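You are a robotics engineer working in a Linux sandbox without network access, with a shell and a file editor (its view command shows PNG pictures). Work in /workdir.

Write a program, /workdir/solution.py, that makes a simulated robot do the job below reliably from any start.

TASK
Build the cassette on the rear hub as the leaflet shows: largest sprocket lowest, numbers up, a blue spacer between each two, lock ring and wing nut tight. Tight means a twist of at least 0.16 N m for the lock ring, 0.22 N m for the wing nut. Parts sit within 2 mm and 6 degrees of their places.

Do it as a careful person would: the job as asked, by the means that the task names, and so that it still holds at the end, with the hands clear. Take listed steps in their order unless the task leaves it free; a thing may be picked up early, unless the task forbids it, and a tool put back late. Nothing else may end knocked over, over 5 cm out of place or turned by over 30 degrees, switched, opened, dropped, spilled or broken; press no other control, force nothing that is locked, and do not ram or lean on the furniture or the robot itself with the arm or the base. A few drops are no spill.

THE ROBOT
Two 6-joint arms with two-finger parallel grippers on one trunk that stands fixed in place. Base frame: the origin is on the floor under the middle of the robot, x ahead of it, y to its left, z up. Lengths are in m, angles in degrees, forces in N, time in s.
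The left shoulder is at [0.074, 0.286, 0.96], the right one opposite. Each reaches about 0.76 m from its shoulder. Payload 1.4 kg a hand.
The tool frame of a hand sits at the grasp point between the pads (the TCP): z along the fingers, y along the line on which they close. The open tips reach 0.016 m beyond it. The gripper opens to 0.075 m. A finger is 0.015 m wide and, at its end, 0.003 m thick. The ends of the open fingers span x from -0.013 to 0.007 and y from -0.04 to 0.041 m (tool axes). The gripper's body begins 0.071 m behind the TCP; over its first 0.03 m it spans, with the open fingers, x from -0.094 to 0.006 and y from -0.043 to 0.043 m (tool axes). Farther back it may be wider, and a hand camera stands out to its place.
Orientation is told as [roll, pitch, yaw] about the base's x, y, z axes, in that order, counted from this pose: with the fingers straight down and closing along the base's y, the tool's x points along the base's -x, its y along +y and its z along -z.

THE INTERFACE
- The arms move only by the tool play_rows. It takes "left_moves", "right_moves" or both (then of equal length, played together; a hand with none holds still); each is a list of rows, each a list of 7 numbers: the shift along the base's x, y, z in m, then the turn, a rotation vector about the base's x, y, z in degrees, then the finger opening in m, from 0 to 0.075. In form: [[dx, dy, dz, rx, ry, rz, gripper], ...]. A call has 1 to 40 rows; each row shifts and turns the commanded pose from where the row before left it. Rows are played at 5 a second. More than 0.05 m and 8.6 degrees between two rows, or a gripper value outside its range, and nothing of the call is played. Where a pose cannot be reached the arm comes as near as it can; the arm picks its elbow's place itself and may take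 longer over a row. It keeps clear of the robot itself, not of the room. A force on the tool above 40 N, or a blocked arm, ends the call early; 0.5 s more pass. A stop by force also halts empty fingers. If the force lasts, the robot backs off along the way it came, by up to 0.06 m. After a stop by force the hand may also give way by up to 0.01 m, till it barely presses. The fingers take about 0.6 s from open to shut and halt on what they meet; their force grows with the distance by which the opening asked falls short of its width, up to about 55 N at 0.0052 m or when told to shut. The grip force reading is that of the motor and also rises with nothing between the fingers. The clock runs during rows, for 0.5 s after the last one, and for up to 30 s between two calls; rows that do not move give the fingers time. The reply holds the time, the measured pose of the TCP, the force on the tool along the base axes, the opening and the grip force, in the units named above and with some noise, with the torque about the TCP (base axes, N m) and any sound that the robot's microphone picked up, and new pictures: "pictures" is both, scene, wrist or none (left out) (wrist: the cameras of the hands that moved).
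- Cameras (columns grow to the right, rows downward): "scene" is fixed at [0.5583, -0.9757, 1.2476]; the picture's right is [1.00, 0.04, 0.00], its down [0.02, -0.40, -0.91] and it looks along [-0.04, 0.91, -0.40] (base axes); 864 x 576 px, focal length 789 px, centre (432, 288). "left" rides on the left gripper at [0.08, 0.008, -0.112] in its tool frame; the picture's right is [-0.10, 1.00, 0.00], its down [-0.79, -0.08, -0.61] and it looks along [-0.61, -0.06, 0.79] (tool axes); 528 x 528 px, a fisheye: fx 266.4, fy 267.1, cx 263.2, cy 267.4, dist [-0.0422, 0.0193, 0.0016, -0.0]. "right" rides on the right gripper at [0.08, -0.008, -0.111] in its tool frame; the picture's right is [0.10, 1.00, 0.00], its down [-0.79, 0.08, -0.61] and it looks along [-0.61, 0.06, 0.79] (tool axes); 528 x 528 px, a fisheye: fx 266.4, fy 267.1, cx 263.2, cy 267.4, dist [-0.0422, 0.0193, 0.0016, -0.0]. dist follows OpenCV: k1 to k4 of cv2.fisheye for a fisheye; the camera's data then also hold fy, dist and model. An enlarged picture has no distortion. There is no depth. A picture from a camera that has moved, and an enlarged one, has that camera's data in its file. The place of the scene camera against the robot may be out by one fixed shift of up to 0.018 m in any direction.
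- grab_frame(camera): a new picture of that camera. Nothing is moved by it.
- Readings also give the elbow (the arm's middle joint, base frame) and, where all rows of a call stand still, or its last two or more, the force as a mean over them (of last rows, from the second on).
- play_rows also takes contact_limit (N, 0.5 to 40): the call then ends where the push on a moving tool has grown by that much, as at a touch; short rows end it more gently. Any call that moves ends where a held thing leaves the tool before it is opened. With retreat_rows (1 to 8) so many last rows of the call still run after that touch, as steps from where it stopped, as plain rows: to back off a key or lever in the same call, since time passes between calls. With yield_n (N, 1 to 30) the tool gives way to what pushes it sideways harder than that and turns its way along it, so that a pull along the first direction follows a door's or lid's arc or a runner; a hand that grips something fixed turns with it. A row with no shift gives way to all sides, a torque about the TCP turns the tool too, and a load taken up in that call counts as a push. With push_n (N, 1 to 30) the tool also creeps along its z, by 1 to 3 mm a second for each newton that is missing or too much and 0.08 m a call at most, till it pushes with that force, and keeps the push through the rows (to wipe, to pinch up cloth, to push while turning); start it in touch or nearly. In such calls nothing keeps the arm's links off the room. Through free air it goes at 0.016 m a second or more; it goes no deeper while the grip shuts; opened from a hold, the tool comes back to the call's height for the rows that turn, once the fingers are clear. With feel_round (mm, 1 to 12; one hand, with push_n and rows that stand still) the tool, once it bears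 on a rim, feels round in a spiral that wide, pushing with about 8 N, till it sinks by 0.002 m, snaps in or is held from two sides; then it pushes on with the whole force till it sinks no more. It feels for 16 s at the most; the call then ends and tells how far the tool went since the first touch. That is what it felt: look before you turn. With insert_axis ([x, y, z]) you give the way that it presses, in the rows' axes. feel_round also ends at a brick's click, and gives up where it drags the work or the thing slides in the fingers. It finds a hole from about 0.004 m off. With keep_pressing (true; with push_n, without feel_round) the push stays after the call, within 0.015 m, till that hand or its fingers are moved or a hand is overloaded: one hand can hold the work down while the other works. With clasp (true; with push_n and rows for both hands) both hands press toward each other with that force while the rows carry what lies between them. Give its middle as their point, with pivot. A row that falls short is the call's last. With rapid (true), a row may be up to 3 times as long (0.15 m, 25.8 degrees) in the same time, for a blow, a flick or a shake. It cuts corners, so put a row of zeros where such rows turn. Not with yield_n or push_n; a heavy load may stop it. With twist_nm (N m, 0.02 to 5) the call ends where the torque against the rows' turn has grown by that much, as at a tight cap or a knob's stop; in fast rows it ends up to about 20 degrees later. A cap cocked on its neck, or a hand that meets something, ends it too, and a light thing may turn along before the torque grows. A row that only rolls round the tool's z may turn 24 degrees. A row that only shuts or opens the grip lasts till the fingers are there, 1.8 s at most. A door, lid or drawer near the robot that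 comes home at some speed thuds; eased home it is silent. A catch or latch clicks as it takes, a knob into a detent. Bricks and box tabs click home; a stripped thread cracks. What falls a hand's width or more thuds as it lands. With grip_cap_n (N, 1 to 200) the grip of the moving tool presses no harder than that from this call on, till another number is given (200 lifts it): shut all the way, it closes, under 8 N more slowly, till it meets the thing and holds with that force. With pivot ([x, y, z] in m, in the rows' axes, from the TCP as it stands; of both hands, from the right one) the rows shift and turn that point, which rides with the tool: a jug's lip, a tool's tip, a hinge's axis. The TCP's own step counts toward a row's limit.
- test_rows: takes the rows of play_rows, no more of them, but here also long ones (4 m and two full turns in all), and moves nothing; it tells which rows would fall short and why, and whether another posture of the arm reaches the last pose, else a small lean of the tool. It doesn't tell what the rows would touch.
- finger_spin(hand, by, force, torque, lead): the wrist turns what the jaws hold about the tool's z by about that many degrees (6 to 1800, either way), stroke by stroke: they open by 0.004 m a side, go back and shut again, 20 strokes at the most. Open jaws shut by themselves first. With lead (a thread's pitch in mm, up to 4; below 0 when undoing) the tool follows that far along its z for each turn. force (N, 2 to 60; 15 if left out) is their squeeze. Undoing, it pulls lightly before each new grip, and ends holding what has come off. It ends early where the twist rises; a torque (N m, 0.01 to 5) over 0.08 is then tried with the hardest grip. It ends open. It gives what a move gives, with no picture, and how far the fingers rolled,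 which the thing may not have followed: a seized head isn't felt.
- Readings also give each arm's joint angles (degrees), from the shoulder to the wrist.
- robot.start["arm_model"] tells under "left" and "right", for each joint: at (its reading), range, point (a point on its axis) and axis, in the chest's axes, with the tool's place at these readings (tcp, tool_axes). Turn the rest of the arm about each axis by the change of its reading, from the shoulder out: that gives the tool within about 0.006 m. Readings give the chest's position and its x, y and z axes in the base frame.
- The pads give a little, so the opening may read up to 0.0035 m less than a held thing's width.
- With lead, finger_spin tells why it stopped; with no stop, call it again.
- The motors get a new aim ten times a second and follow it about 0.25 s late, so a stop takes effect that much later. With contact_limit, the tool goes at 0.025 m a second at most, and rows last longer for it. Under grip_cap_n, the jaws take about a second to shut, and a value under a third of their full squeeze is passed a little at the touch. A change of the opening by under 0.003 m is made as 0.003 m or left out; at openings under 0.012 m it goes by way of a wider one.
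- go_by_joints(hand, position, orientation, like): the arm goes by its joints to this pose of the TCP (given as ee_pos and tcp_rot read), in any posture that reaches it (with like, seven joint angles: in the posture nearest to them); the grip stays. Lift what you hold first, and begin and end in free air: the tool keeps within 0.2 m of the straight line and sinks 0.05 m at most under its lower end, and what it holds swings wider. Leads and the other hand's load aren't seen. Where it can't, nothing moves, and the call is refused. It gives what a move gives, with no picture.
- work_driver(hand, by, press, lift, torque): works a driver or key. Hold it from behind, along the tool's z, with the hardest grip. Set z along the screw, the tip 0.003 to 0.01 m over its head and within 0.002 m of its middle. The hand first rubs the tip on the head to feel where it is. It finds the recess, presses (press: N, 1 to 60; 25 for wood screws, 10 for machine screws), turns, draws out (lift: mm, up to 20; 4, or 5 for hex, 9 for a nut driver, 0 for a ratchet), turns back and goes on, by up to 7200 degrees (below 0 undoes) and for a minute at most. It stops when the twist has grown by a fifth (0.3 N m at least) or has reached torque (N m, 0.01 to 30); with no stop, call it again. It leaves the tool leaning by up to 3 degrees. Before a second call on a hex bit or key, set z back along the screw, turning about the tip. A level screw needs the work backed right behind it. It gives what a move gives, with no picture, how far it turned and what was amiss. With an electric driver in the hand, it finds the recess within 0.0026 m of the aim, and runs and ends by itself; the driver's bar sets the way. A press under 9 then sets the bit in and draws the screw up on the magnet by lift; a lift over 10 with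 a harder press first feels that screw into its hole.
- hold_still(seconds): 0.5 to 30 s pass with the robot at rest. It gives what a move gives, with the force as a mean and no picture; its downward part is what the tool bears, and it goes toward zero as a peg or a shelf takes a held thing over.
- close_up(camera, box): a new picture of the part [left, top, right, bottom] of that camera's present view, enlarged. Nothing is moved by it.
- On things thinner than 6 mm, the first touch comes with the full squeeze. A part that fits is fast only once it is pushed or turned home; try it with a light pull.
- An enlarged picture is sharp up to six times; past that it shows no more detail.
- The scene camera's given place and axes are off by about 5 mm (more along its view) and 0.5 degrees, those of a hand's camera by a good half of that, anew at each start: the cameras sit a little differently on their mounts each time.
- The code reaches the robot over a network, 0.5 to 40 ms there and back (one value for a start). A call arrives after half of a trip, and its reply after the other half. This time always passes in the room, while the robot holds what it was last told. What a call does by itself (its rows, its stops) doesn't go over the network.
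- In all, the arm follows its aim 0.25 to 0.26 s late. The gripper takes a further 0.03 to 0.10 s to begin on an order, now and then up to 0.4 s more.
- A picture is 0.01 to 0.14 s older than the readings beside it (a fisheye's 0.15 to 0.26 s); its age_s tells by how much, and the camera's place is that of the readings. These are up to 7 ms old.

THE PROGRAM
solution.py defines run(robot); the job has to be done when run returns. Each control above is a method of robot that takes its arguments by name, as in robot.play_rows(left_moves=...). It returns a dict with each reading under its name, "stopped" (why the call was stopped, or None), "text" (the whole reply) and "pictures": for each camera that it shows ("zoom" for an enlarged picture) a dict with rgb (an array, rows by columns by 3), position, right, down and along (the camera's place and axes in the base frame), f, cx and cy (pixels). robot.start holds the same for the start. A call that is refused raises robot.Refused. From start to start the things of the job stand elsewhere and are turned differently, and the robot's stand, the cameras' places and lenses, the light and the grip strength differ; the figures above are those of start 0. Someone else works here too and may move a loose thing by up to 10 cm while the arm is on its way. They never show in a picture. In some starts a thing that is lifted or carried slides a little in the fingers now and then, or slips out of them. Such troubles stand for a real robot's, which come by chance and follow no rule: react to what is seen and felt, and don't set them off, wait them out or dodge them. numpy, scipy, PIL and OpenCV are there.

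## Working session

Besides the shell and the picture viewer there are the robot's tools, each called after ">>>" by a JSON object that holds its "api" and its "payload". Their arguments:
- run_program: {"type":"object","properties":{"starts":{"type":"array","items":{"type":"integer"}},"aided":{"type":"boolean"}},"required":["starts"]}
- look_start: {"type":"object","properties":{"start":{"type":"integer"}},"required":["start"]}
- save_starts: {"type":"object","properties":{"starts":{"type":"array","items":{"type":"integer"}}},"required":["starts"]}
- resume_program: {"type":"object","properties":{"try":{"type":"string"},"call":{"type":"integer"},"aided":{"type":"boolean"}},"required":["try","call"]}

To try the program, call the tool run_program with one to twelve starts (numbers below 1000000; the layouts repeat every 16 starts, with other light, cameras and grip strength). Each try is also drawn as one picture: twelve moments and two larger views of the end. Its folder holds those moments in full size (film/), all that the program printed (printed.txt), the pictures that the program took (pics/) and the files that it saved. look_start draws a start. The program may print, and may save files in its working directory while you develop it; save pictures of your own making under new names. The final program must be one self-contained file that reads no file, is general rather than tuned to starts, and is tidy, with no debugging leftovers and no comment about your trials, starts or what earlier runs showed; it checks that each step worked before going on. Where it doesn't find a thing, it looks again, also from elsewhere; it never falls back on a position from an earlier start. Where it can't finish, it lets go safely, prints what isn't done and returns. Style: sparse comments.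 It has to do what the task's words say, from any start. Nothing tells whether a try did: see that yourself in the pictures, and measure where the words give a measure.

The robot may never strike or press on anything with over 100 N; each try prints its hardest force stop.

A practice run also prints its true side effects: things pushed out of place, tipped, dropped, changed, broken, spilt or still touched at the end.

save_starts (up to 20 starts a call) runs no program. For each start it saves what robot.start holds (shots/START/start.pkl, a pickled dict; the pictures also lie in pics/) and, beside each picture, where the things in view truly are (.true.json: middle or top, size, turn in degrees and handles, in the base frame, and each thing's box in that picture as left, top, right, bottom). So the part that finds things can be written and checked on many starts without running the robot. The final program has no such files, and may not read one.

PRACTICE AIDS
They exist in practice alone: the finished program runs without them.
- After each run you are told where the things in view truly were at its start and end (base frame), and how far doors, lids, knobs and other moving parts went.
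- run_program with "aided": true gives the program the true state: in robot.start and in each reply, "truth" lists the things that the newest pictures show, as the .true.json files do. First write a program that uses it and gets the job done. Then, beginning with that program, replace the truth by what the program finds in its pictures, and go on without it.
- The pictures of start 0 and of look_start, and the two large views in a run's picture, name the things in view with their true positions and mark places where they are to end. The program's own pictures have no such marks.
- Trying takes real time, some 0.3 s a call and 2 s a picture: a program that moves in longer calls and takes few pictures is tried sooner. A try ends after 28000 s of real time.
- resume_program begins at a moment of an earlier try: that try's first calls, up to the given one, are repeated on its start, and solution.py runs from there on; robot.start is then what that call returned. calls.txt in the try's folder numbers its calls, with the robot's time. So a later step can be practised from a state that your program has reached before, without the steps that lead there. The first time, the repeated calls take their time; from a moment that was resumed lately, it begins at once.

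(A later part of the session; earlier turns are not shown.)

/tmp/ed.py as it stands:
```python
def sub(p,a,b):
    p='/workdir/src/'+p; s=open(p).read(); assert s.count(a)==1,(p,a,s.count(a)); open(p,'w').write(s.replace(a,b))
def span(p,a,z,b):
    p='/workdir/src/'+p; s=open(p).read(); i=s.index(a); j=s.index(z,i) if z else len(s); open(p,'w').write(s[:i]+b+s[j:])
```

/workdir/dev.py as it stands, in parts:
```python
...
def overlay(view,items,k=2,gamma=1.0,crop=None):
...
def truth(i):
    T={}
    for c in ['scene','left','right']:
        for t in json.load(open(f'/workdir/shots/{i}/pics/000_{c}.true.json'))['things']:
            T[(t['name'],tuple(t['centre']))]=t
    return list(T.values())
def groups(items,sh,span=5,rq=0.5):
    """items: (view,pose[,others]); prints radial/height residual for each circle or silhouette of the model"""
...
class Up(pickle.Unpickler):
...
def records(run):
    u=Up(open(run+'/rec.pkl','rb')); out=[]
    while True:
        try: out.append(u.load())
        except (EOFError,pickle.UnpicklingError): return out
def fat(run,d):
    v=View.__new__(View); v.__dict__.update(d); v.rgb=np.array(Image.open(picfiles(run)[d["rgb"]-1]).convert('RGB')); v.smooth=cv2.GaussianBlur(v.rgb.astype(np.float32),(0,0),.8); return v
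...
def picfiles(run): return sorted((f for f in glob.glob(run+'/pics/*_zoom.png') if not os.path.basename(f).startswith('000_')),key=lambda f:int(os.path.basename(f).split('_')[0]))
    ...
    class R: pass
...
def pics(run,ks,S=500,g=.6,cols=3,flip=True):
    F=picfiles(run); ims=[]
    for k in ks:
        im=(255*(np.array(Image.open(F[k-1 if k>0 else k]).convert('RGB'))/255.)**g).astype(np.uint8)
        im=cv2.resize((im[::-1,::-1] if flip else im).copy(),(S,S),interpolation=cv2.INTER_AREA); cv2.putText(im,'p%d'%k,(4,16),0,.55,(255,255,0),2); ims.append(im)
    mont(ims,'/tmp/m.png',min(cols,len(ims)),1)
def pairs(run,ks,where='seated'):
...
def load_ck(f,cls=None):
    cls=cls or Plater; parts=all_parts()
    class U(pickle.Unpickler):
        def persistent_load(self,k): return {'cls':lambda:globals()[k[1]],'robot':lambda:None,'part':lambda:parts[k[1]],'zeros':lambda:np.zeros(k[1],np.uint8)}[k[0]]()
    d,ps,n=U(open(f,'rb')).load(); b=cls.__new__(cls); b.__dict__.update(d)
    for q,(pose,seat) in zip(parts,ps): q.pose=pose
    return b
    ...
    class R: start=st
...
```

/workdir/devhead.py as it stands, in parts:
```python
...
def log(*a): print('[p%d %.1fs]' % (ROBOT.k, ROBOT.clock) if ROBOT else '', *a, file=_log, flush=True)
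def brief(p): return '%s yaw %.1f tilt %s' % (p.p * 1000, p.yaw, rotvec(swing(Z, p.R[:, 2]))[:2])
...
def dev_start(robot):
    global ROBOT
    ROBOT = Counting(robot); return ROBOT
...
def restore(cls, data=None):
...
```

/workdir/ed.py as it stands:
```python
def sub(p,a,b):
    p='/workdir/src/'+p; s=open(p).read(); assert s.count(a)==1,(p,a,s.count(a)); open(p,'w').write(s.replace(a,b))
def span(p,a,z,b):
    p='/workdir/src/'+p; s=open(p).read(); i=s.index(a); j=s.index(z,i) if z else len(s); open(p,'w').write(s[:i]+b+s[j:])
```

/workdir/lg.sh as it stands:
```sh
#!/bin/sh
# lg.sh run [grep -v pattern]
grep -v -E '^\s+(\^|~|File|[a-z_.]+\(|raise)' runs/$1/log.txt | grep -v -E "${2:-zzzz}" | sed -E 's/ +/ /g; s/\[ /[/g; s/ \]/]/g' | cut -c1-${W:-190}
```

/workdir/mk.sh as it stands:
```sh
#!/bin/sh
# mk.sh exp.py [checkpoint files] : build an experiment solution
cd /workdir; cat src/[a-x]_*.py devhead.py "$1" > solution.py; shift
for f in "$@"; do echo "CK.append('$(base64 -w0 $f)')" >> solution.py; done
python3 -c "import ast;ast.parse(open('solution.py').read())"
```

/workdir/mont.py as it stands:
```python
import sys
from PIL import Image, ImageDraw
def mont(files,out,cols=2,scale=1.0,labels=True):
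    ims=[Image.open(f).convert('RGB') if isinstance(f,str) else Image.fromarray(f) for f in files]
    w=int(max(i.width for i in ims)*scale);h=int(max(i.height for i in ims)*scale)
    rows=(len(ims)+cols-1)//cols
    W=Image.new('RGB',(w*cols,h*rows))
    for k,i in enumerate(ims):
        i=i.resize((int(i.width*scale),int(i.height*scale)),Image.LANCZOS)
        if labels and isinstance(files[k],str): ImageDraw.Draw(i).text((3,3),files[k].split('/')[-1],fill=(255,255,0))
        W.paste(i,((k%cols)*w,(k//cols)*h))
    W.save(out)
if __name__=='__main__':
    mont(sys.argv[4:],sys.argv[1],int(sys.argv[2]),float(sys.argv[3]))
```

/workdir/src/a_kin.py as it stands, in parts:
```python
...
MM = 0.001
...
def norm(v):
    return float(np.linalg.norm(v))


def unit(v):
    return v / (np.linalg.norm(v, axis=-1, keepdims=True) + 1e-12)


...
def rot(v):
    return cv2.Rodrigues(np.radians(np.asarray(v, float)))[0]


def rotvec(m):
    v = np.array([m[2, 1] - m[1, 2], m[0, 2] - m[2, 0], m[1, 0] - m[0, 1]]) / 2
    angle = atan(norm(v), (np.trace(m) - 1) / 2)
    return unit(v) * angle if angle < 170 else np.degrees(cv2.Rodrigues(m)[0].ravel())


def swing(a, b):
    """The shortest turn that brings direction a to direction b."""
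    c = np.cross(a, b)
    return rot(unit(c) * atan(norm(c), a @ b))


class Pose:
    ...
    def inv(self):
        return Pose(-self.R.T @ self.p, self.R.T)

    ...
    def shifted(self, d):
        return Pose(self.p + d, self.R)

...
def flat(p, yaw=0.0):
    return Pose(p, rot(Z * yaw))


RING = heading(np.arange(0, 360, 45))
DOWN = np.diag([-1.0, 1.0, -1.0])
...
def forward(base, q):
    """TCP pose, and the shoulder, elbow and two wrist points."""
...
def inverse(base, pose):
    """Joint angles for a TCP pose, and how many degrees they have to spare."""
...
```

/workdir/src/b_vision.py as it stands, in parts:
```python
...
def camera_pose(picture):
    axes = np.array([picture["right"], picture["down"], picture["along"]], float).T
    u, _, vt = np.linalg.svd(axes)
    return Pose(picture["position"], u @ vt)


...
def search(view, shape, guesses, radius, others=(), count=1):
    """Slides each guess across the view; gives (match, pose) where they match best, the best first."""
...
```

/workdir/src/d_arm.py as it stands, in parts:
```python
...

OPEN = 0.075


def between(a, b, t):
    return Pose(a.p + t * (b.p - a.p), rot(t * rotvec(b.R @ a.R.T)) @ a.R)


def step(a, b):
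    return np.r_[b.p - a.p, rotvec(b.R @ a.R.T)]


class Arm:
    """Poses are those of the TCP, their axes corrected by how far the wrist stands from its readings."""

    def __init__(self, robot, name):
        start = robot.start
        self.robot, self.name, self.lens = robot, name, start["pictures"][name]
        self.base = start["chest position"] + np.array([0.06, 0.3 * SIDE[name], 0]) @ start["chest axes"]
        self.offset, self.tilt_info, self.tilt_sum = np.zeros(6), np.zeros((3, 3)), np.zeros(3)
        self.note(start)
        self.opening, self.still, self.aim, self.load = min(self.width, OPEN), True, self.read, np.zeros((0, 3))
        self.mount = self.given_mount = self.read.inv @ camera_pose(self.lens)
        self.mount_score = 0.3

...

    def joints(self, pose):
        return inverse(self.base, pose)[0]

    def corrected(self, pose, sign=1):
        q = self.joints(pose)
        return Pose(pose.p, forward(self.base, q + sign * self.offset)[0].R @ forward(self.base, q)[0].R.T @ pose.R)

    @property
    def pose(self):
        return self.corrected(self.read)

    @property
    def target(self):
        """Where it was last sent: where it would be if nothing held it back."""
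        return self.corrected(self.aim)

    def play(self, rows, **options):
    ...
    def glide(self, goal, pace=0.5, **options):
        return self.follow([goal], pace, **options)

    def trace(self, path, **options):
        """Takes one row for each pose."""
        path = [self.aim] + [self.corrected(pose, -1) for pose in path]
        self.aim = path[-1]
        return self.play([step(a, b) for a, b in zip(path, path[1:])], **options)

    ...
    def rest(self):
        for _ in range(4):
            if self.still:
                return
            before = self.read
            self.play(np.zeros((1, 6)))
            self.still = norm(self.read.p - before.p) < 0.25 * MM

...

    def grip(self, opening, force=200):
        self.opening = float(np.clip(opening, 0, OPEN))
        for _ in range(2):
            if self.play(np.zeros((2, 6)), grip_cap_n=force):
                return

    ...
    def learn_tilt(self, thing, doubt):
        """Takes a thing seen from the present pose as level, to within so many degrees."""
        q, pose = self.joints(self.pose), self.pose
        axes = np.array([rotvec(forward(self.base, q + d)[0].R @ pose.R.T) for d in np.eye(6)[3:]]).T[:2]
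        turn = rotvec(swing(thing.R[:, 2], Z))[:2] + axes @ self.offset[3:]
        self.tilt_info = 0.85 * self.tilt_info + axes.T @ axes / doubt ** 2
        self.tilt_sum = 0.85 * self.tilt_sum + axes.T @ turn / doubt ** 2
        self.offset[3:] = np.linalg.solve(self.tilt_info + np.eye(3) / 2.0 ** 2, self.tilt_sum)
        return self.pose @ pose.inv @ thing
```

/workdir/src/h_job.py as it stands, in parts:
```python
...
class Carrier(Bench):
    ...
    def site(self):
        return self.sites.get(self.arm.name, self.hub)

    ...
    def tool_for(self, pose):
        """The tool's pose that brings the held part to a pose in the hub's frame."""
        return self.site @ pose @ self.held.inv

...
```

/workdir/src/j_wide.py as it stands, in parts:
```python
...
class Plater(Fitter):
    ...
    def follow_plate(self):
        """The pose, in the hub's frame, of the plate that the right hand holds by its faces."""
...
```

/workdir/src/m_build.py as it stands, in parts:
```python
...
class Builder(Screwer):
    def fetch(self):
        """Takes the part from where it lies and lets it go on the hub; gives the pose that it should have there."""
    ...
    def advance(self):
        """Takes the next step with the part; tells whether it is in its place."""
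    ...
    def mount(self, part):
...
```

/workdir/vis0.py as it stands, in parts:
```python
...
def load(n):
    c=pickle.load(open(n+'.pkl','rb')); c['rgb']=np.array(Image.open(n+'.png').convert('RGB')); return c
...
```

```bash
cd /workdir && W=150 ./lg.sh 041_start217 ; W=150 ./lg.sh 042_start213; cat > /tmp/f.py <<'E'
from dev import *
ims=[]
for run,ks in (('041_start217',[4,5,6,7,8]),('042_start213',[4,5,7,9,11])):
    F=picfiles('runs/'+run); print(len(F))
    for k in ks:
        if k>len(F): continue
        im=(255*(np.array(Image.open(F[k-1]).convert('RGB'))/255.)**.6).astype(np.uint8)
        im=cv2.resize(im[::-1,::-1].copy(),(320,320),interpolation=cv2.INTER_AREA); cv2.putText(im,run+' p%d'%k,(4,16),0,.55,(255,255,0),2); ims.append(im)
mont(ims,'/tmp/m.png',5,1)
E
python3 - < /tmp/f.py
```

```text
[p1 154.6s] ===== 32-tooth sprocket left lean 28 yaw 320.0 slant 0
[p1 156.1s] TRUTH rear hub [490. 100. 829.] -90.0
[p3 162.9s] close 0.92 [-0.01 0.17 -0.18] yaw -0.0 tilt [0. -0.02]
[p3 165.9s] settle 0 [-0.67 -1. 0.11 -0.36 0.04 -0.38]
[p4 166.6s] before [-1.23 0.69 -0.3] yaw 0.3 tilt [0.03 0.38] side 180.0 partyaw -94.81891853669629
[p4 168.2s] gripped w 51.7 want 49.8 [1.5 0.4 1.5] 21.0
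[p4 168.9s] 0 z -0.4 w 51.7 [-0.4 1.1 1.2]
[p5 169.7s] held 0.91 [-1.18 1.06 -0.1] yaw 0.2 tilt [-0.08 0.12] w 51.7 corner [-41.09 -4.05 -4.6]
[p5 170.6s] 3 z -0.0 w 51.7 [0.3 -0.2 0.2]
[p6 171.4s] held 0.91 [-0.01 -0.01 0.01] yaw 0.0 tilt [0.03 0.01] w 51.7 corner [-41.08 -4.03 -4.62]
[p6 172.4s] 6 z 0.5 w 51.7 [1. -0.5 -0.9]
[p7 173.8s] held 0.91 [0.01 -0.01 0.01] yaw -0.0 tilt [0.01 -0.] w 51.7 corner [-41.1 -4.02 -4.63]
[p7 175.3s] 10 z 4.0 w 50.7 [1.3 0.4 -0.9]
[p8 176.1s] held 0.91 [0.4 -1.45 -2.64] yaw -1.3 tilt [0.48 2.09] w 50.7 corner [-41.32 -3.56 -3.48]
[p8 178.5s] STOPPED play_rows stopped in row 1 (left hand): the held thing left the tool; the commanded pose is now the measured one
[p8 178.5s] Traceback (most recent call last):
 try: b.fetch()
 return self.follow([goal], pace, **options)
 return self.play([step(a, b) for a, b in zip(poses, poses[1:])], **options)
<run_path>.Failed: stopped in row 1 (left hand): the held thing left the tool; the commanded pose is now the measured one

[p1 256.9s] ===== spacer left lean 20 yaw 120 slant 0
[p1 258.7s] TRUTH rear hub [438. 152. 829.] -88.0
[p3 271.5s] close 0.77 [-0.77 0.69 0.14] yaw 0.0 tilt [-1.19 -0.73]
[p3 274.3s] settle 0 [0.86 -1.29 0.71 -0.41 -0.06 0.25]
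[p3 276.2s] settle 1 [0.56 -1.79 0.51 -0.27 -0.07 0.08]
[p3 278.1s] settle 2 [0.16 -0.29 -0.39 0.02 0.06 -0.09]
[p4 278.9s] before [-0.21 0.08 0.61] yaw 0.1 tilt [-0.04 -0.] side 39.99999999999999 partyaw 0.11445920843073645
[p4 280.8s] gripped w 39.7 want 42.0 [1.3 -3.4 1.1] 22.2
[p4 281.6s] 0 z 0.7 w 39.7 [0.4 0. -0.6]
[p5 282.3s] held 0.82 [1.49 -0.57 -0.72] yaw 0.0 tilt [0.28 -0.28] w 39.7 corner [-3.94 3.57 -0.89]
[p5 283.1s] 3 z 1.0 w 39.7 [-0.6 1. -0.9]
[p6 283.8s] held 0.81 [-0.02 0.02 0.02] yaw -0.0 tilt [-0. 0.02] w 39.7 corner [-3.93 3.56 -0.91]
[p6 284.6s] 6 z 3.6 w 39.7 [-2.3 3.4 -0.4]
[p7 285.3s] held 0.94 [0.02 -0.03 -0.03] yaw -0.0 tilt [-0.07 -0.02] w 39.7 corner [-3.95 3.59 -0.88]
[p7 286.1s] TRUTH spacer [369. -117. 770.] -99.0
[p7 286.1s] 10 z 6.9 w 39.7 [-0.7 2.2 -1.6]
[p8 287.6s] held 0.93 [-0.04 0.09 0.1] yaw 0.0 tilt [0.02 -0.01] w 39.7 corner [-3.91 3.49 -0.98]
[p8 288.4s] TRUTH spacer [368. -116. 775.] -99.0
[p8 288.4s] 15 z 12.5 w 39.7 [-1.6 3.3 -2.8]
[p9 289.8s] held 0.92 [-0.01 0.01 0.01] yaw 0.0 tilt [0.05 0.01] w 39.7 corner [-3.9 3.48 -1.]
[p9 290.6s] TRUTH spacer [368. -117. 782.] -99.0
[p9 290.6s] 22 z 19.1 w 40.0 [1.8 -1.9 -1.9]
[p10 292.1s] held 0.92 [0.04 -0.17 -0.34] yaw -0.0 tilt [-0.36 0.53] w 39.7 corner [-3.94 3.66 -0.67]
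[p10 292.9s] 30 z 27.4 w 39.7 [1.2 -1.2 -0.9]
[p11 294.3s] held 0.91 [-0. 0.01 0.02] yaw -0.0 tilt [-0.04 0.01] w 39.7 corner [-3.94 3.64 -0.69]
[p11 294.3s] Traceback (most recent call last):
 try: b.fetch()
KeyError

8
11
```

View /tmp/m.png

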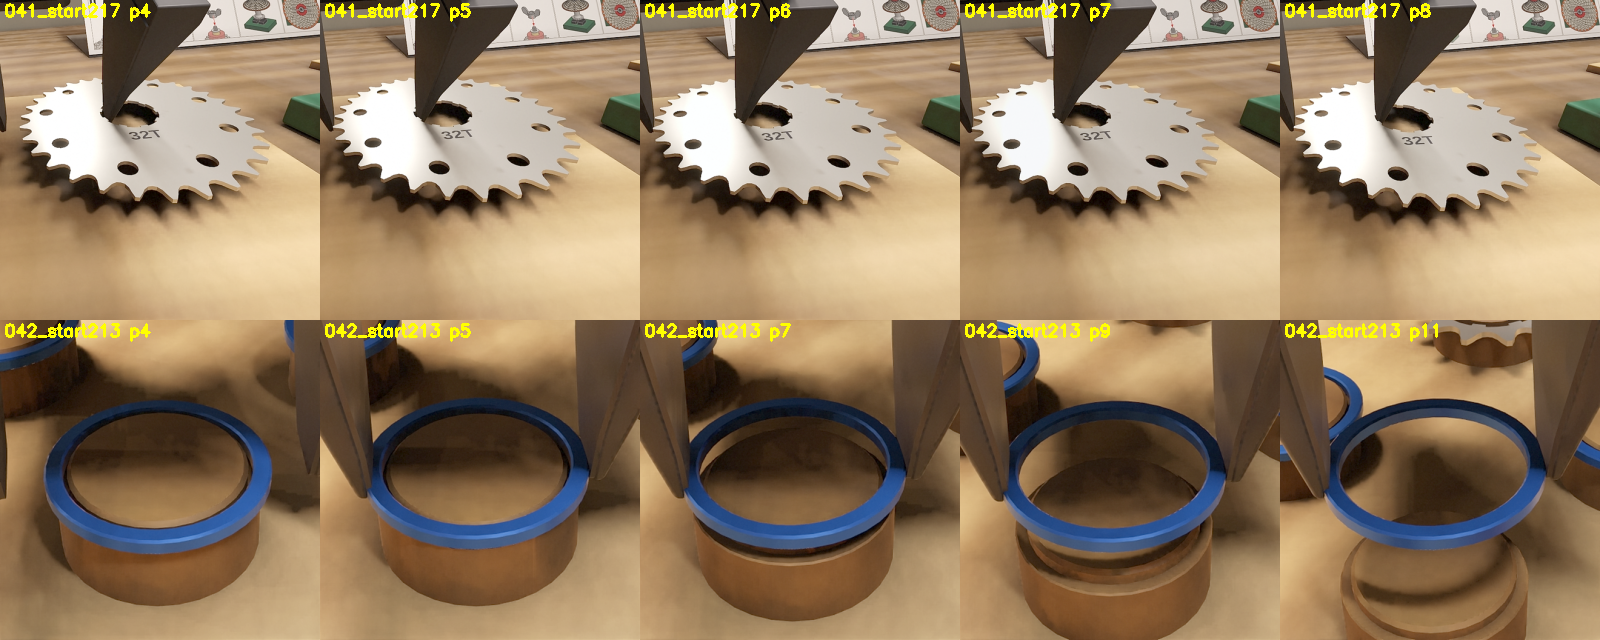

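```bash
cd /workdir && cat > /tmp/f.py <<'E'
import re,glob,numpy as np
from collections import defaultdict
D=defaultdict(list)
for f in sorted(glob.glob('runs/03[3-9]*/log.txt')+glob.glob('runs/040*/log.txt')):
    L=open(f).read().split('\n'); cur=None
    for l in L:
        m=re.search(r'===== (.*) (left|right) lean (\d+)',l)
        if m: cur=m.groups(); continue
        if cur and 'TROUBLE' in l: D[cur[0]].append('X%s%s:%s'%(cur[1][0],cur[2],f[14:17])); cur=None
        if cur and ' held ' in l:
            n=[float(x) for x in re.findall(r'-?\d+\.?\d*',l[l.index('held'):])]
            c=n[-3:]; w=n[-4]; t=np.hypot(n[5],n[6])
            D[cur[0]].append('%s%s a%d w%.1f d%.1f%s'%(cur[1][0],cur[2],np.degrees(np.arctan2(c[1],c[0]))%360,w,-c[2],' T%d'%t if t>2 else '') if w and np.hypot(c[0],c[1])>15 else '%s%s w%.1f d%.1f%s'%(cur[1][0],cur[2],w,-c[2],' T%d'%t if t>2 else '')); cur=None
for k,v in D.items():
    if k=='spacer': print(k,sorted(float(x.split('d')[-1].split()[0]) for x in v if x[0]!='X'),[x for x in v if 'T' in x or 'X' in x])
    else: print(k,' | '.join(v))
E
python3 - < /tmp/f.py
```

```text
Traceback (most recent call last):
  File "<stdin>", line 12, in <module>
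IndexError: list index out of range
```

```bash
cd /workdir && sed -i "s/if cur and ' held ' in l:/if cur and ' held ' in l and 'corner' in l:/" /tmp/f.py && python3 - < /tmp/f.py
```

```text
21-tooth sprocket r44 a76 w25.4 d2.2 | r44 a81 w25.2 d5.4 | l32 a85 w25.0 d3.8 | l28 a88 w25.2 d5.4 | r44 a81 w25.1 d5.9 | l32 a84 w25.2 d3.9 | l28 a65 w29.0 d4.3 | Xr44:214 | Xl28:216 | l28 a46 w25.2 d3.5
spoke guard l32 a145 w49.7 d5.1 | l40 a125 w51.2 d4.8 | l36 a128 w51.3 d5.2 | l36 a125 w47.7 d2.5 | l28 a127 w49.6 d5.1 | l40 a126 w51.6 d6.5 | l36 a127 w51.5 d6.5 | l36 a125 w50.0 d3.7 | l28 a126 w49.6 d5.9 | l44 a102 w48.8 d4.3 | l36 a105 w49.1 d4.9 | l36 a104 w46.8 d-1.1 T5 | l32 a144 w50.0 d7.1 | l28 a128 w51.0 d5.0 | l36 a126 w50.5 d4.8 T2 | l28 a126 w49.6 d5.9 | l28 a127 w51.0 d5.7 | l28 a128 w50.3 d5.4
32-tooth sprocket l28 a206 w46.4 d6.9 | l28 a206 w46.4 d3.8 | l44 a161 w46.4 d5.3 | l28 a205 w46.4 d6.8 | l36 a202 w46.2 d4.2 | l28 a206 w46.4 d4.6 | l44 a181 w52.2 d5.7 | l28 a207 w46.4 d5.2 | l28 a185 w51.9 d4.5 | l36 a204 w46.4 d4.9 | l28 a205 w46.5 d3.7 | l28 a186 w52.0 d5.5 | Xl28:217
spacer [1.0, 1.1, 1.2, 1.6, 1.6, 1.6, 1.7, 1.7, 1.8, 2.1, 2.2, 2.3, 2.3, 2.3, 2.4, 2.4, 2.4, 2.5, 2.5, 2.5, 2.6, 2.6, 2.7, 2.7, 2.7, 2.7, 2.8, 2.8, 2.8, 2.9, 2.9, 2.9, 3.0, 3.1, 3.1, 3.4, 3.6, 3.6, 3.6, 3.6, 3.7, 3.8, 3.9, 4.1, 4.2, 4.5, 4.6, 5.6, 10.2] ['Xr44:0/l', 'Xl20:213']
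28-tooth sprocket l44 a199 w38.8 d5.0 | l28 a206 w38.9 d5.5 | l36 a203 w38.5 d4.4 | l28 a284 w38.6 d3.5 | l44 a184 w43.7 d5.0 | l28 a222 w43.9 d4.7 | l28 a225 w43.8 d5.2 | l36 a222 w43.7 d5.7 | l28 a224 w43.9 d5.0
24-tooth sprocket l44 a39 w31.0 d3.8 | l28 a88 w31.1 d5.8 | l36 a83 w31.1 d4.2 | l28 a7 w31.0 d6.0 | l44 a38 w31.1 d3.6 | l28 a89 w31.1 d5.2 | l28 a87 w31.0 d4.7 | l36 a83 w30.8 d4.3 | l28 a65 w35.4 d4.3
18-tooth sprocket r44 a41 w19.4 d4.1 | r52 a74 w19.3 d2.6 | r40 a80 w19.4 d4.4 | r40 a60 w23.2 d6.3 | Xr32:210 | Xr32:210 | Xr32:210 | Xr32:210 | Xr32:210 | Xr32:210 | r48 a79 w19.4 d4.5 | r48 a118 w19.4 d5.3
16-tooth sprocket r44 w66.8 d3.2 | l48 w66.8 d1.4 T2 | r40 w66.7 d3.4 | Xr40:7/l | l40 w67.0 d11.4 | r40 w67.0 d11.5 | r44 w66.7 d3.3 | Xl44:213 | l40 w67.0 d7.0 | l44 w66.6 d1.2
14-tooth sprocket r44 w59.0 d3.5 | r44 w59.1 d4.4 | l16 w58.9 d4.8 | l16 w59.2 d4.0
lock ring r44 w39.8 d-2.2 | l16 w39.8 d-0.3 | l36 w38.1 d-2.2 | l16 w39.7 d-0.4 | l16 w39.4 d-3.5 | l16 w39.5 d-0.0 | l28 w39.6 d-0.8 | r44 w39.4 d-2.0 | l36 w38.2 d-1.8 | r44 w39.8 d-2.6 | l16 w39.7 d0.7 | l16 w39.4 d-1.7
sleeve l24 w15.6 d-11.4 | l20 w15.4 d-9.7 | l20 w15.3 d-10.8 | l20 w15.3 d-10.8 | l24 w15.4 d-9.2 | l44 w15.5 d-11.1 | r64 w15.1 d-12.1 | l36 w16.0 d-11.3 | r68 w15.4 d-11.0 | Xr60:213 | Xr64:213 | Xr60:213 | Xr60:213 | Xr60:213 | Xr68:213 | l24 w15.3 d-9.4
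washer l16 w20.3 d1.5 | l16 w19.7 d2.7 | l16 w20.9 d1.6 | l24 w20.8 d2.6 | l44 w20.9 d1.3 | l36 w20.9 d2.1 | l44 w20.9 d3.4 | l16 w20.7 d3.6
wing nut Xr72:7/l | l32 w48.1 d-8.8 | r52 w47.6 d-5.4 T7 | r76 w47.9 d-9.5 T4 | Xr40:105 | Xr40:105 | Xr40:105 | r40 w47.9 d-10.1 | Xr52:112 | Xr68:112 | r40 w47.9 d-10.1 | Xl56:118 | Xl52:118 | Xl52:118 | Xl56:118 | Xr60:208 | Xr60:208 | Xr60:208 | Xr60:208 | Xr60:208 | Xr60:208 | Xr72:216 | Xr76:216
12-tooth sprocket r44 w51.3 d3.0 | l48 w51.3 d5.6 | r48 w51.3 d3.4
```

```bash
cd /workdir && cat > /tmp/f.py <<'E'
from dev import *
ims=[]
for run,ks in (('213',[261,262]),('208',[252,253,263]),('216',[250,251,261])):
    run='runs/040_start'+run; R=[r for r in records(run) if r['tag']=='locate']
    for k in ks:
        r=[r for r in R if r['views'][0]['rgb']==k][-1]; v=fat(run,r['views'][0]); p=r['pose']
        low=(p@np.vstack([b.points if hasattr(b,'points') else np.vstack([b.radius*RING+Z*b.low,b.radius*RING+Z*b.high]) for b in r['shape'].bodies]))[:,2].min()
        print(run,k,r['where'],'%.2f'%r['score'],p.p*1000,'axis',p.R[:,2],'x',p.R[:,0],'low %.1f'%(low*1000),'dist %.0f'%(norm(p.p-v.pose.p)*1000),unit(p.p-v.pose.p))
        ims.append(overlay(v,[(r['shape'],p)],k=2,gamma=.7,crop=380)[::-1,::-1].copy())
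mont(ims,'/tmp/m.png',4,1)
E
python3 - < /tmp/f.py
```

```text
runs/040_start213 261 find<find_again 0.76 [ 206.12 -218.87  757.6 ] axis [ 1.   -0.03 -0.02] x [ 0.03  1.   -0.06] low 748.8 dist 200 [-0.08 -0.05 -1.  ]
runs/040_start213 262 look_closely<pick 0.92 [ 207.75 -219.99  745.74] axis [ 1.   -0.03 -0.02] x [ 0.03  1.   -0.06] low 736.9 dist 173 [-0.09 -0.02 -1.  ]
runs/040_start208 252 find<find_again 0.68 [ 381.5  -413.06  757.35] axis [-0.35  0.94 -0.01] x [-0.89 -0.33 -0.31] low 747.8 dist 191 [-0.06 -0.03 -1.  ]
runs/040_start208 253 look_closely<pick 0.70 [ 380.58 -413.94  764.35] axis [-0.33  0.94 -0.05] x [-0.91 -0.33 -0.26] low 754.7 dist 154 [ 0.2  -0.03 -0.98]
runs/040_start208 263 look_closely<pick 0.70 [ 379.1  -436.65  745.13] axis [-0.89 -0.45  0.02] x [ 0.43 -0.87 -0.25] low 736.1 dist 159 [ 0.13 -0.12 -0.98]
runs/040_start216 250 find<find_again 0.64 [ 298.37 -230.57  756.09] axis [-0.72  0.69  0.01] x [-0.66 -0.7   0.26] low 747.1 dist 178 [-0.15  0.08 -0.99]
runs/040_start216 251 look_closely<pick 0.61 [ 297.03 -231.65  757.32] axis [-0.72  0.69 -0.01] x [-0.66 -0.69  0.3 ] low 748.0 dist 151 [-0.35 -0.12 -0.93]
runs/040_start216 261 look_closely<pick 0.80 [ 293.48 -240.74  756.47] axis [-0.94  0.35  0.  ] x [-0.33 -0.9  -0.29] low 747.6 dist 161 [ 0.62 -0.13 -0.77]
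```

View /tmp/m.png

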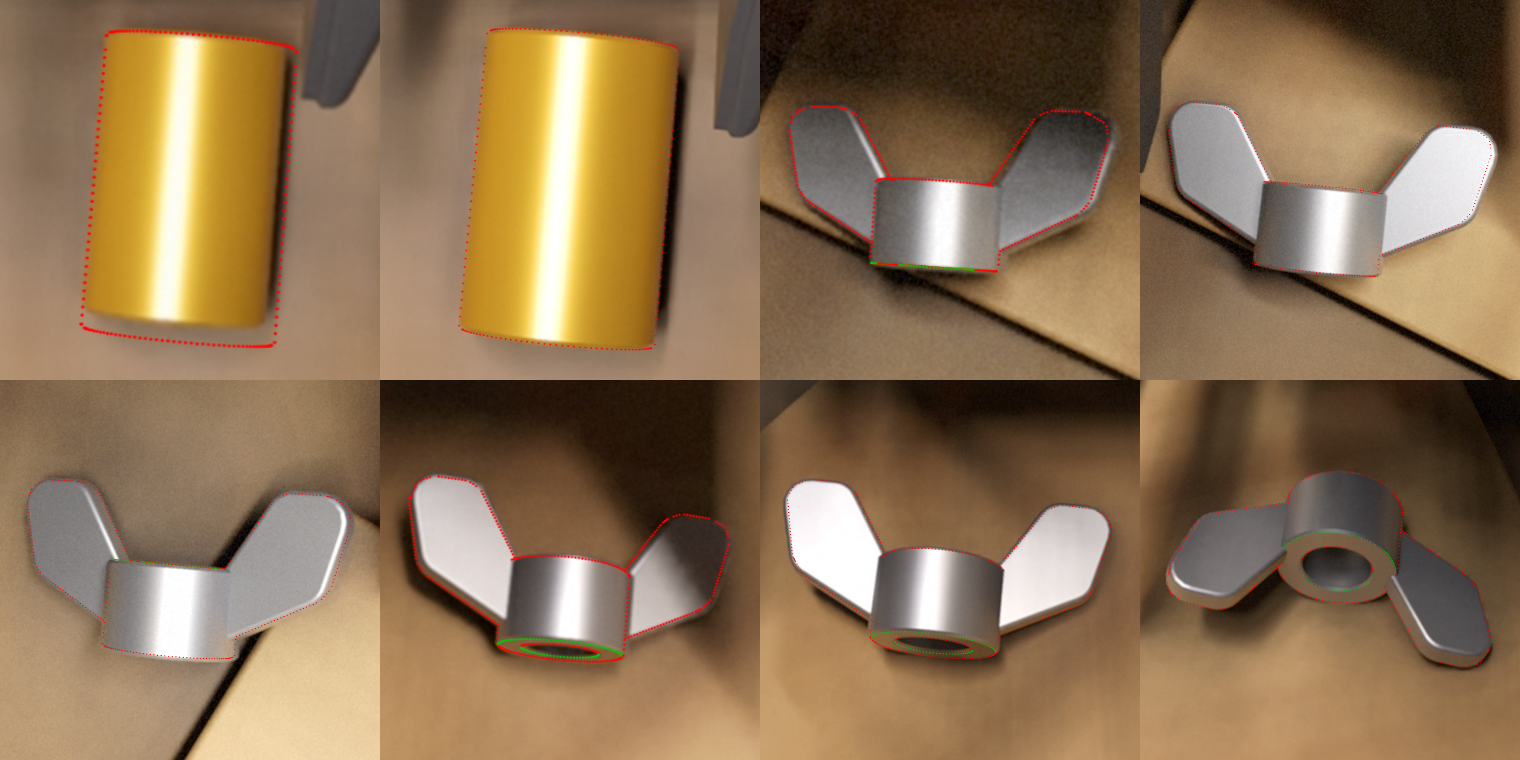

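```bash
cd /workdir && cat > exp/e24.py <<'E'
class Diag(Builder):
    def level(self):
        pose = self.follow_plate(); arm = self.arm; held = self.held
        log('offset', arm.offset, 'q', arm.joints(arm.pose), 'lag', step(arm.read, arm.aim) * [1e3, 1e3, 1e3, 1, 1, 1])
        clear = flat(3 * MM * unit(pose.R[:, 2] * [1, 1, 0]) + 0.012 * Z, pose.yaw)
        for t in np.linspace(0, 1, 7)[1:]:
            want = between(pose, clear, t); self.held = held
            arm.glide(self.tool_for(want)); arm.rest()
            log('want', brief(want)); log('read', brief(self.site.inv @ arm.pose @ held), 'q', arm.joints(arm.pose))
            self.follow_plate()
        raise KeyError
def run(robot):
    robot=dev_start(robot); b=restore(Diag)
    b.part=b.parts[len(b.built)]
    try: b.expected=b.fetch(); b.advance()
    except Exception: log(traceback.format_exc())
E
./mk.sh exp/e24.py runs/040_start209/ck_127_p0.pkl
```

```text
(no output)
```

>>> {"api": "resume_program", "payload": {"try": "040_start209", "call": 127, "aided": true}}

```text
start 209: the program ran to its end; ended at 173 s after 70 calls; force stops 0; side effects: cs guard is still touched; picture: runs/043_start209/film.png
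truly, at the start (base frame, m): rear hub middle [0.54, 0.05, 0.829], turned -90.0 degrees; spoke guard middle [0.581, 0.41, 0.762], turned -96.0 degrees; thirty-two tooth sprocket middle [0.564, 0.251, 0.762], turned -96.0 degrees; spacer middle [0.539, -0.162, 0.764], turned -89.0 degrees; twenty-eight tooth sprocket middle [0.423, 0.432, 0.762], turned -96.0 degrees; spacer middle [0.539, -0.242, 0.764], turned -89.0 degrees; twenty-four tooth sprocket middle [0.399, 0.269, 0.762], turned -96.0 degrees; spacer middle [0.438, -0.078, 0.764], turned -89.0 degrees; twenty-one tooth sprocket middle [0.621, -0.087, 0.762], turned -89.0 degrees; spacer middle [0.463, -0.147, 0.764], turned -89.0 degrees; eighteen tooth sprocket middle [0.627, -0.317, 0.762], turned -89.0 degrees; spacer middle [0.472, -0.217, 0.764], turned -89.0 degrees; sixteen tooth sprocket middle [0.629, -0.205, 0.762], turned -89.0 degrees; spacer middle [0.46, -0.288, 0.764], turned -89.0 degrees; fourteen tooth sprocket middle [0.515, -0.078, 0.762], turned -89.0 degrees; spacer middle [0.391, -0.133, 0.764], turned -89.0 degrees
truly, at the end (base frame, m): rear hub middle [0.543, 0.05, 0.831], turned -90.0 degrees; spoke guard middle [0.552, 0.062, 0.893], turned -118.0 degrees; thirty-two tooth sprocket middle [0.564, 0.251, 0.762], turned -96.0 degrees; spacer middle [0.539, -0.162, 0.764], turned -89.0 degrees; twenty-eight tooth sprocket middle [0.423, 0.432, 0.762], turned -96.0 degrees; spacer middle [0.539, -0.242, 0.764], turned -89.0 degrees; twenty-four tooth sprocket middle [0.399, 0.269, 0.762], turned -96.0 degrees; spacer middle [0.438, -0.078, 0.764], turned -89.0 degrees; twenty-one tooth sprocket middle [0.621, -0.087, 0.762], turned -89.0 degrees; spacer middle [0.463,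 -0.147, 0.764], turned -89.0 degrees; eighteen tooth sprocket middle [0.627, -0.317, 0.762], turned -89.0 degrees; spacer middle [0.472, -0.217, 0.764], turned -89.0 degrees; sixteen tooth sprocket middle [0.629, -0.205, 0.762], turned -89.0 degrees; spacer middle [0.46, -0.288, 0.764], turned -89.0 degrees; fourteen tooth sprocket middle [0.515, -0.078, 0.762], turned -89.0 degrees; spacer middle [0.391, -0.133, 0.764], turned -89.0 degrees
```

```bash
cd /workdir && W=170 ./lg.sh 043_start209 'settle|held' | sed -n '/SEAT/,$p'; sed -n '105,157p' src/a_kin.py
```

```text
[p7 136.5s] SEAT spoke guard [-3.69 3.64 29.11] yaw 71.0 tilt [-16.67 -45.1]
[p8 143.0s] site 0.68 [-16.6 -2.61 25.28] yaw -2.8 tilt [-0.7 3.54]
[p9 145.9s] site 0.76 [-1.55 -3.97 -0.25] yaw -0.0 tilt [-0.11 0.25]
[p9 152.1s] w 1.3
[p10 152.8s] eye 0.90 0.74 [-4.53 3.26 -8.15] yaw 70.9 tilt [-16.86 -44.85] hub [-2.76 1.44 -0.] [-0.5 -0.1 0.9]
[p10 152.8s] offset [0. 0. 0. 5.45 -2.13 -0.59] q [32.87 27.24 92.38 11.46 1.84 68.63] lag [-0.7 -1.14 0.25 -0.17 0.2 0.02]
[p10 155.8s] want [-4.25 2.9 -4.79] yaw 70.9 tilt [-14.05 -37.37]
[p10 155.8s] read [-5.35 0.49 -5.42] yaw 72.2 tilt [-13.91 -37.88] q [31.16 24.66 102.38 -2.12 6.77 70.74]
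[p11 155.8s] eye 0.91 0.71 [-6.34 3.8 -7.02] yaw 72.2 tilt [-13.76 -37.68] hub [-2.76 1.46 -0.] [-0.5 -0.7 2.1]
[p11 158.7s] want [-3.96 2.53 -1.44] yaw 70.9 tilt [-11.24 -29.9]
[p11 158.7s] read [-3.62 -1.37 -2.64] yaw 71.6 tilt [-11.54 -30.51] q [30.11 23.38 112.03 -17.33 9.22 74.43]
[p12 158.7s] eye 0.92 0.73 [-7.57 4.6 -6.26] yaw 71.7 tilt [-11.2 -30.43] hub [-2.83 1.28 -0.] [-3.3 -1.3 2.8]
[p12 161.0s] want [-3.67 2.16 1.92] yaw 70.9 tilt [-8.43 -22.42]
[p12 161.0s] read [-3.21 -3.6 -0.2] yaw 72.0 tilt [-8.85 -22.88] q [28.93 24.86 119.5 -33.42 12.44 78.56]
[p13 161.0s] eye 0.20 0.63 [-0.71 -4.36 6.87] yaw 72.2 tilt [-7.64 -22.84] hub [-3.16 1.29 -0.] [-3.8 -5.3 4.7]
[p14 161.0s] eye 0.92 0.78 [-8.67 6.4 -4.7] yaw 72.6 tilt [-8.39 -22.76] hub [-3.03 1.34 -0.] [-3.8 -5.3 4.7]
[p14 165.9s] want [-3.38 1.79 5.28] yaw 70.9 tilt [-5.62 -14.95]
[p14 165.9s] read [-2.24 -5.04 2.53] yaw 72.9 tilt [-6.14 -15.13] q [27.64 29.08 124.49 -50.06 15.78 83.26]
[p15 165.9s] eye 0.21 0.54 [-0.57 -0.42 -3.34] yaw 72.9 tilt [-5.88 -15.17] hub [-2.83 2.83 -0.] [-7.5 -8.2 2.9]
[p16 165.9s] eye 0.51 0.75 [-8.85 7.22 -2.8] yaw 72.7 tilt [-5.03 -14.5] hub [-2.77 2.85 -0.] [-7.5 -8.2 2.9]
[p16 172.2s] want [-3.1 1.42 8.64] yaw 70.9 tilt [-2.81 -7.47]
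[p16 172.2s] read [-0.81 -4.44 6.83] yaw 72.3 tilt [-3.08 -7.54] q [27.34 35.23 127.3 -67. 16.04 88.26]
[p17 172.2s] eye 0.20 0.48 [-5.32 -10.11 4.87] yaw 72.3 tilt [-1.31 -4.75] hub [-1.57 8.98 0.] [-6.2 -6.6 1.8]
[p18 172.2s] eye 0.27 0.49 [-6.37 -12.24 6.71] yaw 72.4 tilt [-2.26 -0.8] hub [-1.6 8.94 0.] [-6.2 -6.6 1.8]
[p18 172.2s] Traceback (most recent call last):
 try: b.expected=b.fetch(); b.advance()
<run_path>.Failed: the spoke guard is not in the fingers



RING = heading(np.arange(0, 360, 45))
DOWN = np.diag([-1.0, 1.0, -1.0])


def attitude(bearing, lean, roll=0.0):
    """Tool axes: fingers leaning forward from straight down, toward a bearing."""
    return rot(Z * bearing) @ rot(-Y * lean) @ DOWN @ rot(Z * roll)


# ---------------------------------------------------------------- the arm's joints

UPPER, FORE, FORE_RISE, LINK, SHOULDER_OUT = 0.264, 0.2523, 13.76, 0.074, 0.02
WRIST = np.array([-0.044, 0.0, -0.1663])
LOW = np.array([-140.0, -88, 14, -88, -80, -118])
HIGH = np.array([140.0, 118, 175, 88, 80, 118])
STIFFNESS = np.array([80.0, 80, 80, 30, 12, 12])


def forward(base, q):
    """TCP pose, and the shoulder, elbow and two wrist points."""
    out, fore, pitch = heading(q[0]), FORE_RISE + 90 - q[1] - q[2], q[1] + q[2] + q[3] - 90
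    shoulder = base + SHOULDER_OUT * out
    elbow = shoulder + UPPER * (sin(q[1]) * out + cos(q[1]) * Z)
    bend = elbow + FORE * (cos(fore) * out + sin(fore) * Z)
    wrist = bend + LINK * (cos(pitch) * out - sin(pitch) * Z)
    R = attitude(q[0], 90 - pitch) @ rot(-X * q[4]) @ rot(Z * q[5])
    return Pose(wrist - R @ WRIST, R), np.array([shoulder, elbow, bend, wrist])


def inverse(base, pose):
    """Joint angles for a TCP pose, and how many degrees they have to spare."""
    w = pose @ WRIST - base
    bearing = azimuth(w)
    out, along = heading(bearing), pose.R[:, 2]
    pitch = atan(-along[2], along @ out)
    r = norm(w[:2]) - SHOULDER_OUT - LINK * cos(pitch)
    h = w[2] + LINK * sin(pitch)
    c = (r * r + h * h - UPPER ** 2 - FORE ** 2) / (2 * UPPER * FORE)
    knee = np.degrees(np.arccos(np.clip(c, -1, 1)))
    lift = atan(r, h) - atan(FORE * sin(knee), UPPER + FORE * cos(knee))
    m = attitude(bearing, 90 - pitch).T @ pose.R
    q = np.array([bearing, lift, knee + FORE_RISE, pitch - lift - knee - FORE_RISE + 90,
                  atan(m[1, 2], m[2, 2]), atan(-m[0, 1], m[0, 0])])
    return q, min((q - LOW).min(), (HIGH - q).min(), (knee - 20) / 2 - 200 * max(0, c - 1))


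def bent(base, pose, force, at):
    """Where to send the TCP so that, held at this pose, it exerts this force at a point."""
    q, at = inverse(base, pose)[0], pose.inv @ at
    levers = np.array([forward(base, q + d)[0] @ at - forward(base, q - d)[0] @ at for d in np.eye(6)]) / np.radians(2)
    return forward(base, q + np.degrees(levers @ force / STIFFNESS))[0]
```

```bash
cd /workdir && cat > /tmp/cal.py <<'E'
from dev import *
from scipy.optimize import least_squares
def obs(run):
    lay=int(run.split('start')[1])%16; T=truth(lay); F=picfiles(run)
    b=load_ck(sorted(glob.glob(run+'/ck_*_p0.pkl'))[0],Builder); out={'left':[],'right':[]}
    hub=[t for t in T if 'hub' in t['name']][0]
    for r in records(run):
        if r['tag']!='locate' or r['score']<.6: continue
        w=r['where'].split('<')[0]; v=r['views'][0]; p=r['pose']
        if w in('see_site',) or w=='observe' and 'rise' in r['k']:
            if w=='observe': continue
            true=flat([*hub['centre'][:2],.89],hub['yaw']); kind='hub'
        elif r['where'] in('find<scan','find<find','find<find_again','look_closely<pick') and p.tilt<8 and .75<p.p[2]<.80 or 0:
            c=[t for t in T if 'hub' not in t['name'] and norm(np.array(t['centre'][:2])-p.p[:2])<.03]
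            rad=r['shape'].radius
            c=[t for t in c if abs(max(t['size'][:2])/2-rad)<.003] if c and 'size' in c[0] else c
            if not c: continue
            true=flat([*c[0]['centre'][:2],c[0]['foot_top_z'][0]],0); kind='part%.0f'%(rad*1000)
        else: continue
        c=json.load(open(F[v['rgb']-1][:-3]+'json')); cam=camera_pose(c)
        name=min(b.arms,key=lambda n:0 if n in F[v['rgb']-1] else 1) if 0 else None
        # which arm: the one whose ik is valid and whose corrected camera matches
        best=None
        for n,a in b.arms.items():
            read=cam@a.given_mount.inv; q,sp=inverse(a.base,read)
            e=norm((v['pose']@a.mount.inv).p-read.p)
            if best is None or e<best[0]: best=(e,n,q,read)
        out[best[1]].append(dict(q=best[2],read=best[3],rel=v['pose'].inv@p,true=true,kind=kind,k=v['rgb'],w=r['where']))
    return b,out
def resid(x,a,O,use):
    off=np.zeros(6); off[use]=x[:len(use)]; y=x[len(use):]; m=a.mount@Pose(y[:3]*MM,rot(y[3:6])); R=[]
    for o in O:
        P=forward(a.base,o['q']+off)[0]@forward(a.base,o['q'])[0].inv@o['read']@m@o['rel']
        s=.4 if o['kind']=='hub' or int(o['kind'][4:])>30 else 1
        R+= [*((P.p-o['true'].p)/MM-y[6:9])/1.5,*rotvec(swing(Z,P.R[:,2]))[:2]/s]
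    return np.r_[R,off/4,y[:3]/1,y[3:6]/.3,y[6:9]/2]
if __name__=='__main__':
  D={}
  for s in (208,209,210,213,214,215,216,217):
    run='runs/040_start%d'%s; b,out=obs(run); D[s]=(out,{n:(a.base,a.mount,a.offset) for n,a in b.arms.items()})
    for n,a in b.arms.items():
        O=out[n]; O=O[::max(1,len(O)//50)]
        if len(O)<4: continue
        use=[0,1,2,3,4,5]; f=least_squares(resid,np.zeros(15),args=(a,O,use),loss='soft_l1'); r=f.fun[:len(O)*5].reshape(-1,5)
        print(s,n[0],len(O),'off',f.x[:6],'mount',f.x[6:12].round(1),'shift',f.x[12:].round(1),'rms',(np.sqrt((r**2).mean(0))*[1.5,1.5,1.5,.6,.6]).round(1),'learned',a.offset[3:].round(1))
E
time python3 - < /tmp/cal.py
```

```text
208 l 23 off [-0.32 -0.22  0.72  2.85  0.38  0.02] mount [ 0.5 -0.1 -0.7 -0.5  0.2  0. ] shift [-12.8  -0.8   0.4] rms [1.  1.2 1.1 0.7 0.3] learned [3.  0.6 0.3]
208 r 61 off [-0.05  0.26  0.49  2.79  1.64 -1.87] mount [-0.1  0.5 -1.6 -0.1  0.   0. ] shift [-13.9   5.2  -1.5] rms [0.8 0.9 1.3 0.3 0.3] learned [2.9 0.9 0.3]
209 l 8 off [-0.44 -0.61  1.46  2.59  1.4  -3.25] mount [ 0.2  0.  -0.3 -0.3  0.  -0. ] shift [-14.7  -0.7  -0.1] rms [1.2 0.9 1.1 0.6 0.6] learned [ 3.4  1.2 -2.1]
209 r 9 off [ 0.75  1.08  0.04  5.95 -1.04 -5.51] mount [-0.3 -0.  -0.8 -0.3 -0.2 -0.1] shift [-21.2  -1.1   0. ] rms [4.8 3.1 1.6 0.4 0.2] learned [ 5.4 -2.1 -0.6]
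210 l 34 off [ 0.45  0.06 -0.01 -2.4  -1.47 -1.58] mount [ 0.1  0.2 -3.8 -0.5  0.  -0. ] shift [ 9.1 -2.4  0. ] rms [1.  1.1 1.3 0.5 0.3] learned [-2.6 -1.6 -1.1]
210 r 26 off [-0.14  1.08 -3.02  5.34  0.74 -0.01] mount [ 0.6  0.   2.3 -1.   0.2 -0. ] shift [-12.4   2.4  12.4] rms [2.  2.  1.9 0.5 0.5] learned [1.8 0.6 0.3]
213 l 67 off [ 0.6   0.81 -1.41 -1.06 -1.02  0.53] mount [-0.8  0.1 -4.5 -0.7 -0.1  0. ] shift [9.2 0.9 2.9] rms [5.4 3.6 1.9 0.6 0.4] learned [-2.2 -1.3  0.7]
213 r 23 off [ 1.04  0.55  0.2   2.97 -2.6  -1.15] mount [ 0.1  0.  -0.7 -0.2 -0.1 -0.1] shift [-13.   -0.4  -2. ] rms [2.5 3.6 1.1 0.4 0.4] learned [ 3.  -2.7 -0.8]
214 l 27 off [-0.3  -0.29  0.44  1.37  0.75 -2.22] mount [ 0.1  0.2 -2.8 -0.3  0.2  0.1] shift [-7.7 -1.1  1.7] rms [1.4 1.  1.1 0.2 0.4] learned [ 1.3  0.9 -1.8]
214 r 17 off [-0.04  0.39 -0.28  1.34 -0.57  4.21] mount [-0.5  0.8 -0.4 -0.1 -0.   0.1] shift [-1.3  0.9 -1. ] rms [2.3 2.2 1.  0.2 0.2] learned [1.1 1.  0.5]
215 l 12 off [ 0.14 -0.65  0.83 -0.06 -1.81 -1.38] mount [-0.1  0.5 -0.1 -0.  -0.1 -0.1] shift [-2.  -5.8 -0.6] rms [1.1 1.1 0.8 0.4 0.4] learned [ 0.5 -1.7 -1.1]
215 r 13 off [ 0.87  0.    0.23  0.65 -1.51  0.05] mount [-0.2  0.1 -0.1 -0.7  0.   0. ] shift [-1.7 -0.4  0.1] rms [1.1 1.3 3.7 0.5 0.4] learned [ 0.1 -1.1 -0.1]
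216 l 59 off [ 0.66  0.72 -0.68 -0.58 -1.65  3.72] mount [-0.6  0.1 -3.  -0.6 -0.1  0.1] shift [4.4 0.6 0. ] rms [0.9 1.1 1.2 0.4 0.4] learned [-1.3 -0.9  2.3]
216 r 17 off [-0.07  0.35 -0.36  1.63  0.65 -0.97] mount [-0.1 -0.   0.1 -0.6 -0.1 -0. ] shift [-3.2  1.2  0.1] rms [1.3 1.6 2.8 0.4 0.5] learned [0.6 0.5 0.1]
217 l 11 off [-0.3  -0.33  1.09  1.38  0.51  1.52] mount [ 0.  -0.1 -0.5 -0.   0.   0. ] shift [-10.2   0.2   0.1] rms [1.4 1.7 1.2 0.4 0.4] learned [2.4 0.9 1.3]
217 r 13 off [ 0.24 -0.2   0.55  1.74  0.52  2.29] mount [-0.2  0.1 -0.2 -0.6  0.1  0.1] shift [-7.6  3.7 -0.2] rms [1.  1.2 2.4 0.2 0.3] learned [1.3 1.3 0.6]
real	0m20.435s
user	0m19.418s
sys	0m0.266s
```

```bash
cd /workdir && cp -r src /tmp/src_040 && mkdir -p old && cp -r src old/src_040
cat > /tmp/f.py <<'E'
exec(open('/workdir/ed.py').read())
sub('d_arm.py','''OPEN = 0.075
''','''OPEN = 0.075
ZEROED = inverse(0 * Z, Pose([0.35, 0, -0.2], DOWN))[0]
''')
sub('d_arm.py','"""Poses are those of the TCP, their axes corrected by how far the wrist stands from its readings."""','"""Poses are those of the TCP, corrected by how far the wrist\'s joints stand from their readings."""')
sub('d_arm.py','self.offset, self.tilt_info, self.tilt_sum = np.zeros(6), np.zeros((3, 3)), np.zeros(3)','self.offset, self.zero, self.tilt_info, self.tilt_sum = np.zeros(6), np.zeros(3), np.zeros((3, 3)), np.zeros(3)')
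span('d_arm.py','    def corrected(','    @property\n    def pose','''    def corrected(self, pose, sign=1):
        """The true pose for a reading, or with sign -1 the reading for a true pose."""
        pose = pose.shifted(self.zero * (sign < 0))
        q = self.joints(pose)
        pose = forward(self.base, q + sign * self.offset)[0] @ forward(self.base, q)[0].inv @ pose
        return pose.shifted(-self.zero * (sign > 0))

''')
sub('d_arm.py','''        return self.pose @ pose.inv @ thing''','''        self.zero = forward(self.base, ZEROED + self.offset)[0].p - forward(self.base, ZEROED)[0].p
        return self.pose @ pose.inv @ thing''')
sub('d_arm.py','''    def grip(self, opening, force=200):''','''    def sink(self, depth):
        """Goes down in small steps; tells whether it got that deep without coming to stand on something."""
        goal, lag = self.read.p[2] - depth, self.read.p[2] - self.aim.p[2]
        while self.read.p[2] > goal + 0.5 * MM:
            if self.read.p[2] - self.aim.p[2] > lag + 4 * MM:
                return False
            self.trace([self.target.shifted(-Z * np.clip(self.read.p[2] - goal, MM, 2.5 * MM))])
        return True

    def grip(self, opening, force=200):''')
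E
python3 - < /tmp/f.py; cat > /tmp/f.py <<'E'
from dev import *
b=load_ck('runs/040_start209/ck_127_p0.pkl',Builder); a=b.arms['right']; a.offset=np.array([0,0,0,5.45,-2.13,-.59])
a.zero = forward(a.base, ZEROED + a.offset)[0].p - forward(a.base, ZEROED)[0].p
Q=[[32.87,27.24,92.38,11.46,1.84,68.63],[31.16,24.66,102.38,-2.12,6.77,70.74],[30.11,23.38,112.03,-17.33,9.22,74.43],[28.93,24.86,119.5,-33.42,12.44,78.56],[27.64,29.08,124.49,-50.06,15.78,83.26]]
for q in Q:
    p=forward(a.base,np.array(q))[0]; c=a.corrected(p); d=(c.p-p.p)*1000
    if q is Q[0]: d0=d
    print(d,b.hub.R.T@(d-d0),norm(a.corrected(c,-1).p-p.p))
E
python3 - < /tmp/f.py
```

```text
[ 12.58  -7.38 -22.19] [0. 0. 0.] 2.5172027167143304e-16
[ 14.39  -5.52 -23.92] [-1.9   1.76 -1.73] 6.546139416680338e-17
[ 16.61  -3.8  -25.43] [-3.67  3.93 -3.25] 1.3597399555105182e-16
[ 19.21  -1.91 -26.49] [-5.62  6.49 -4.31] 1.6435074526764696e-16
[ 22.08   0.01 -26.99] [-7.61  9.32 -4.82] 1.2719202621569003e-16
```

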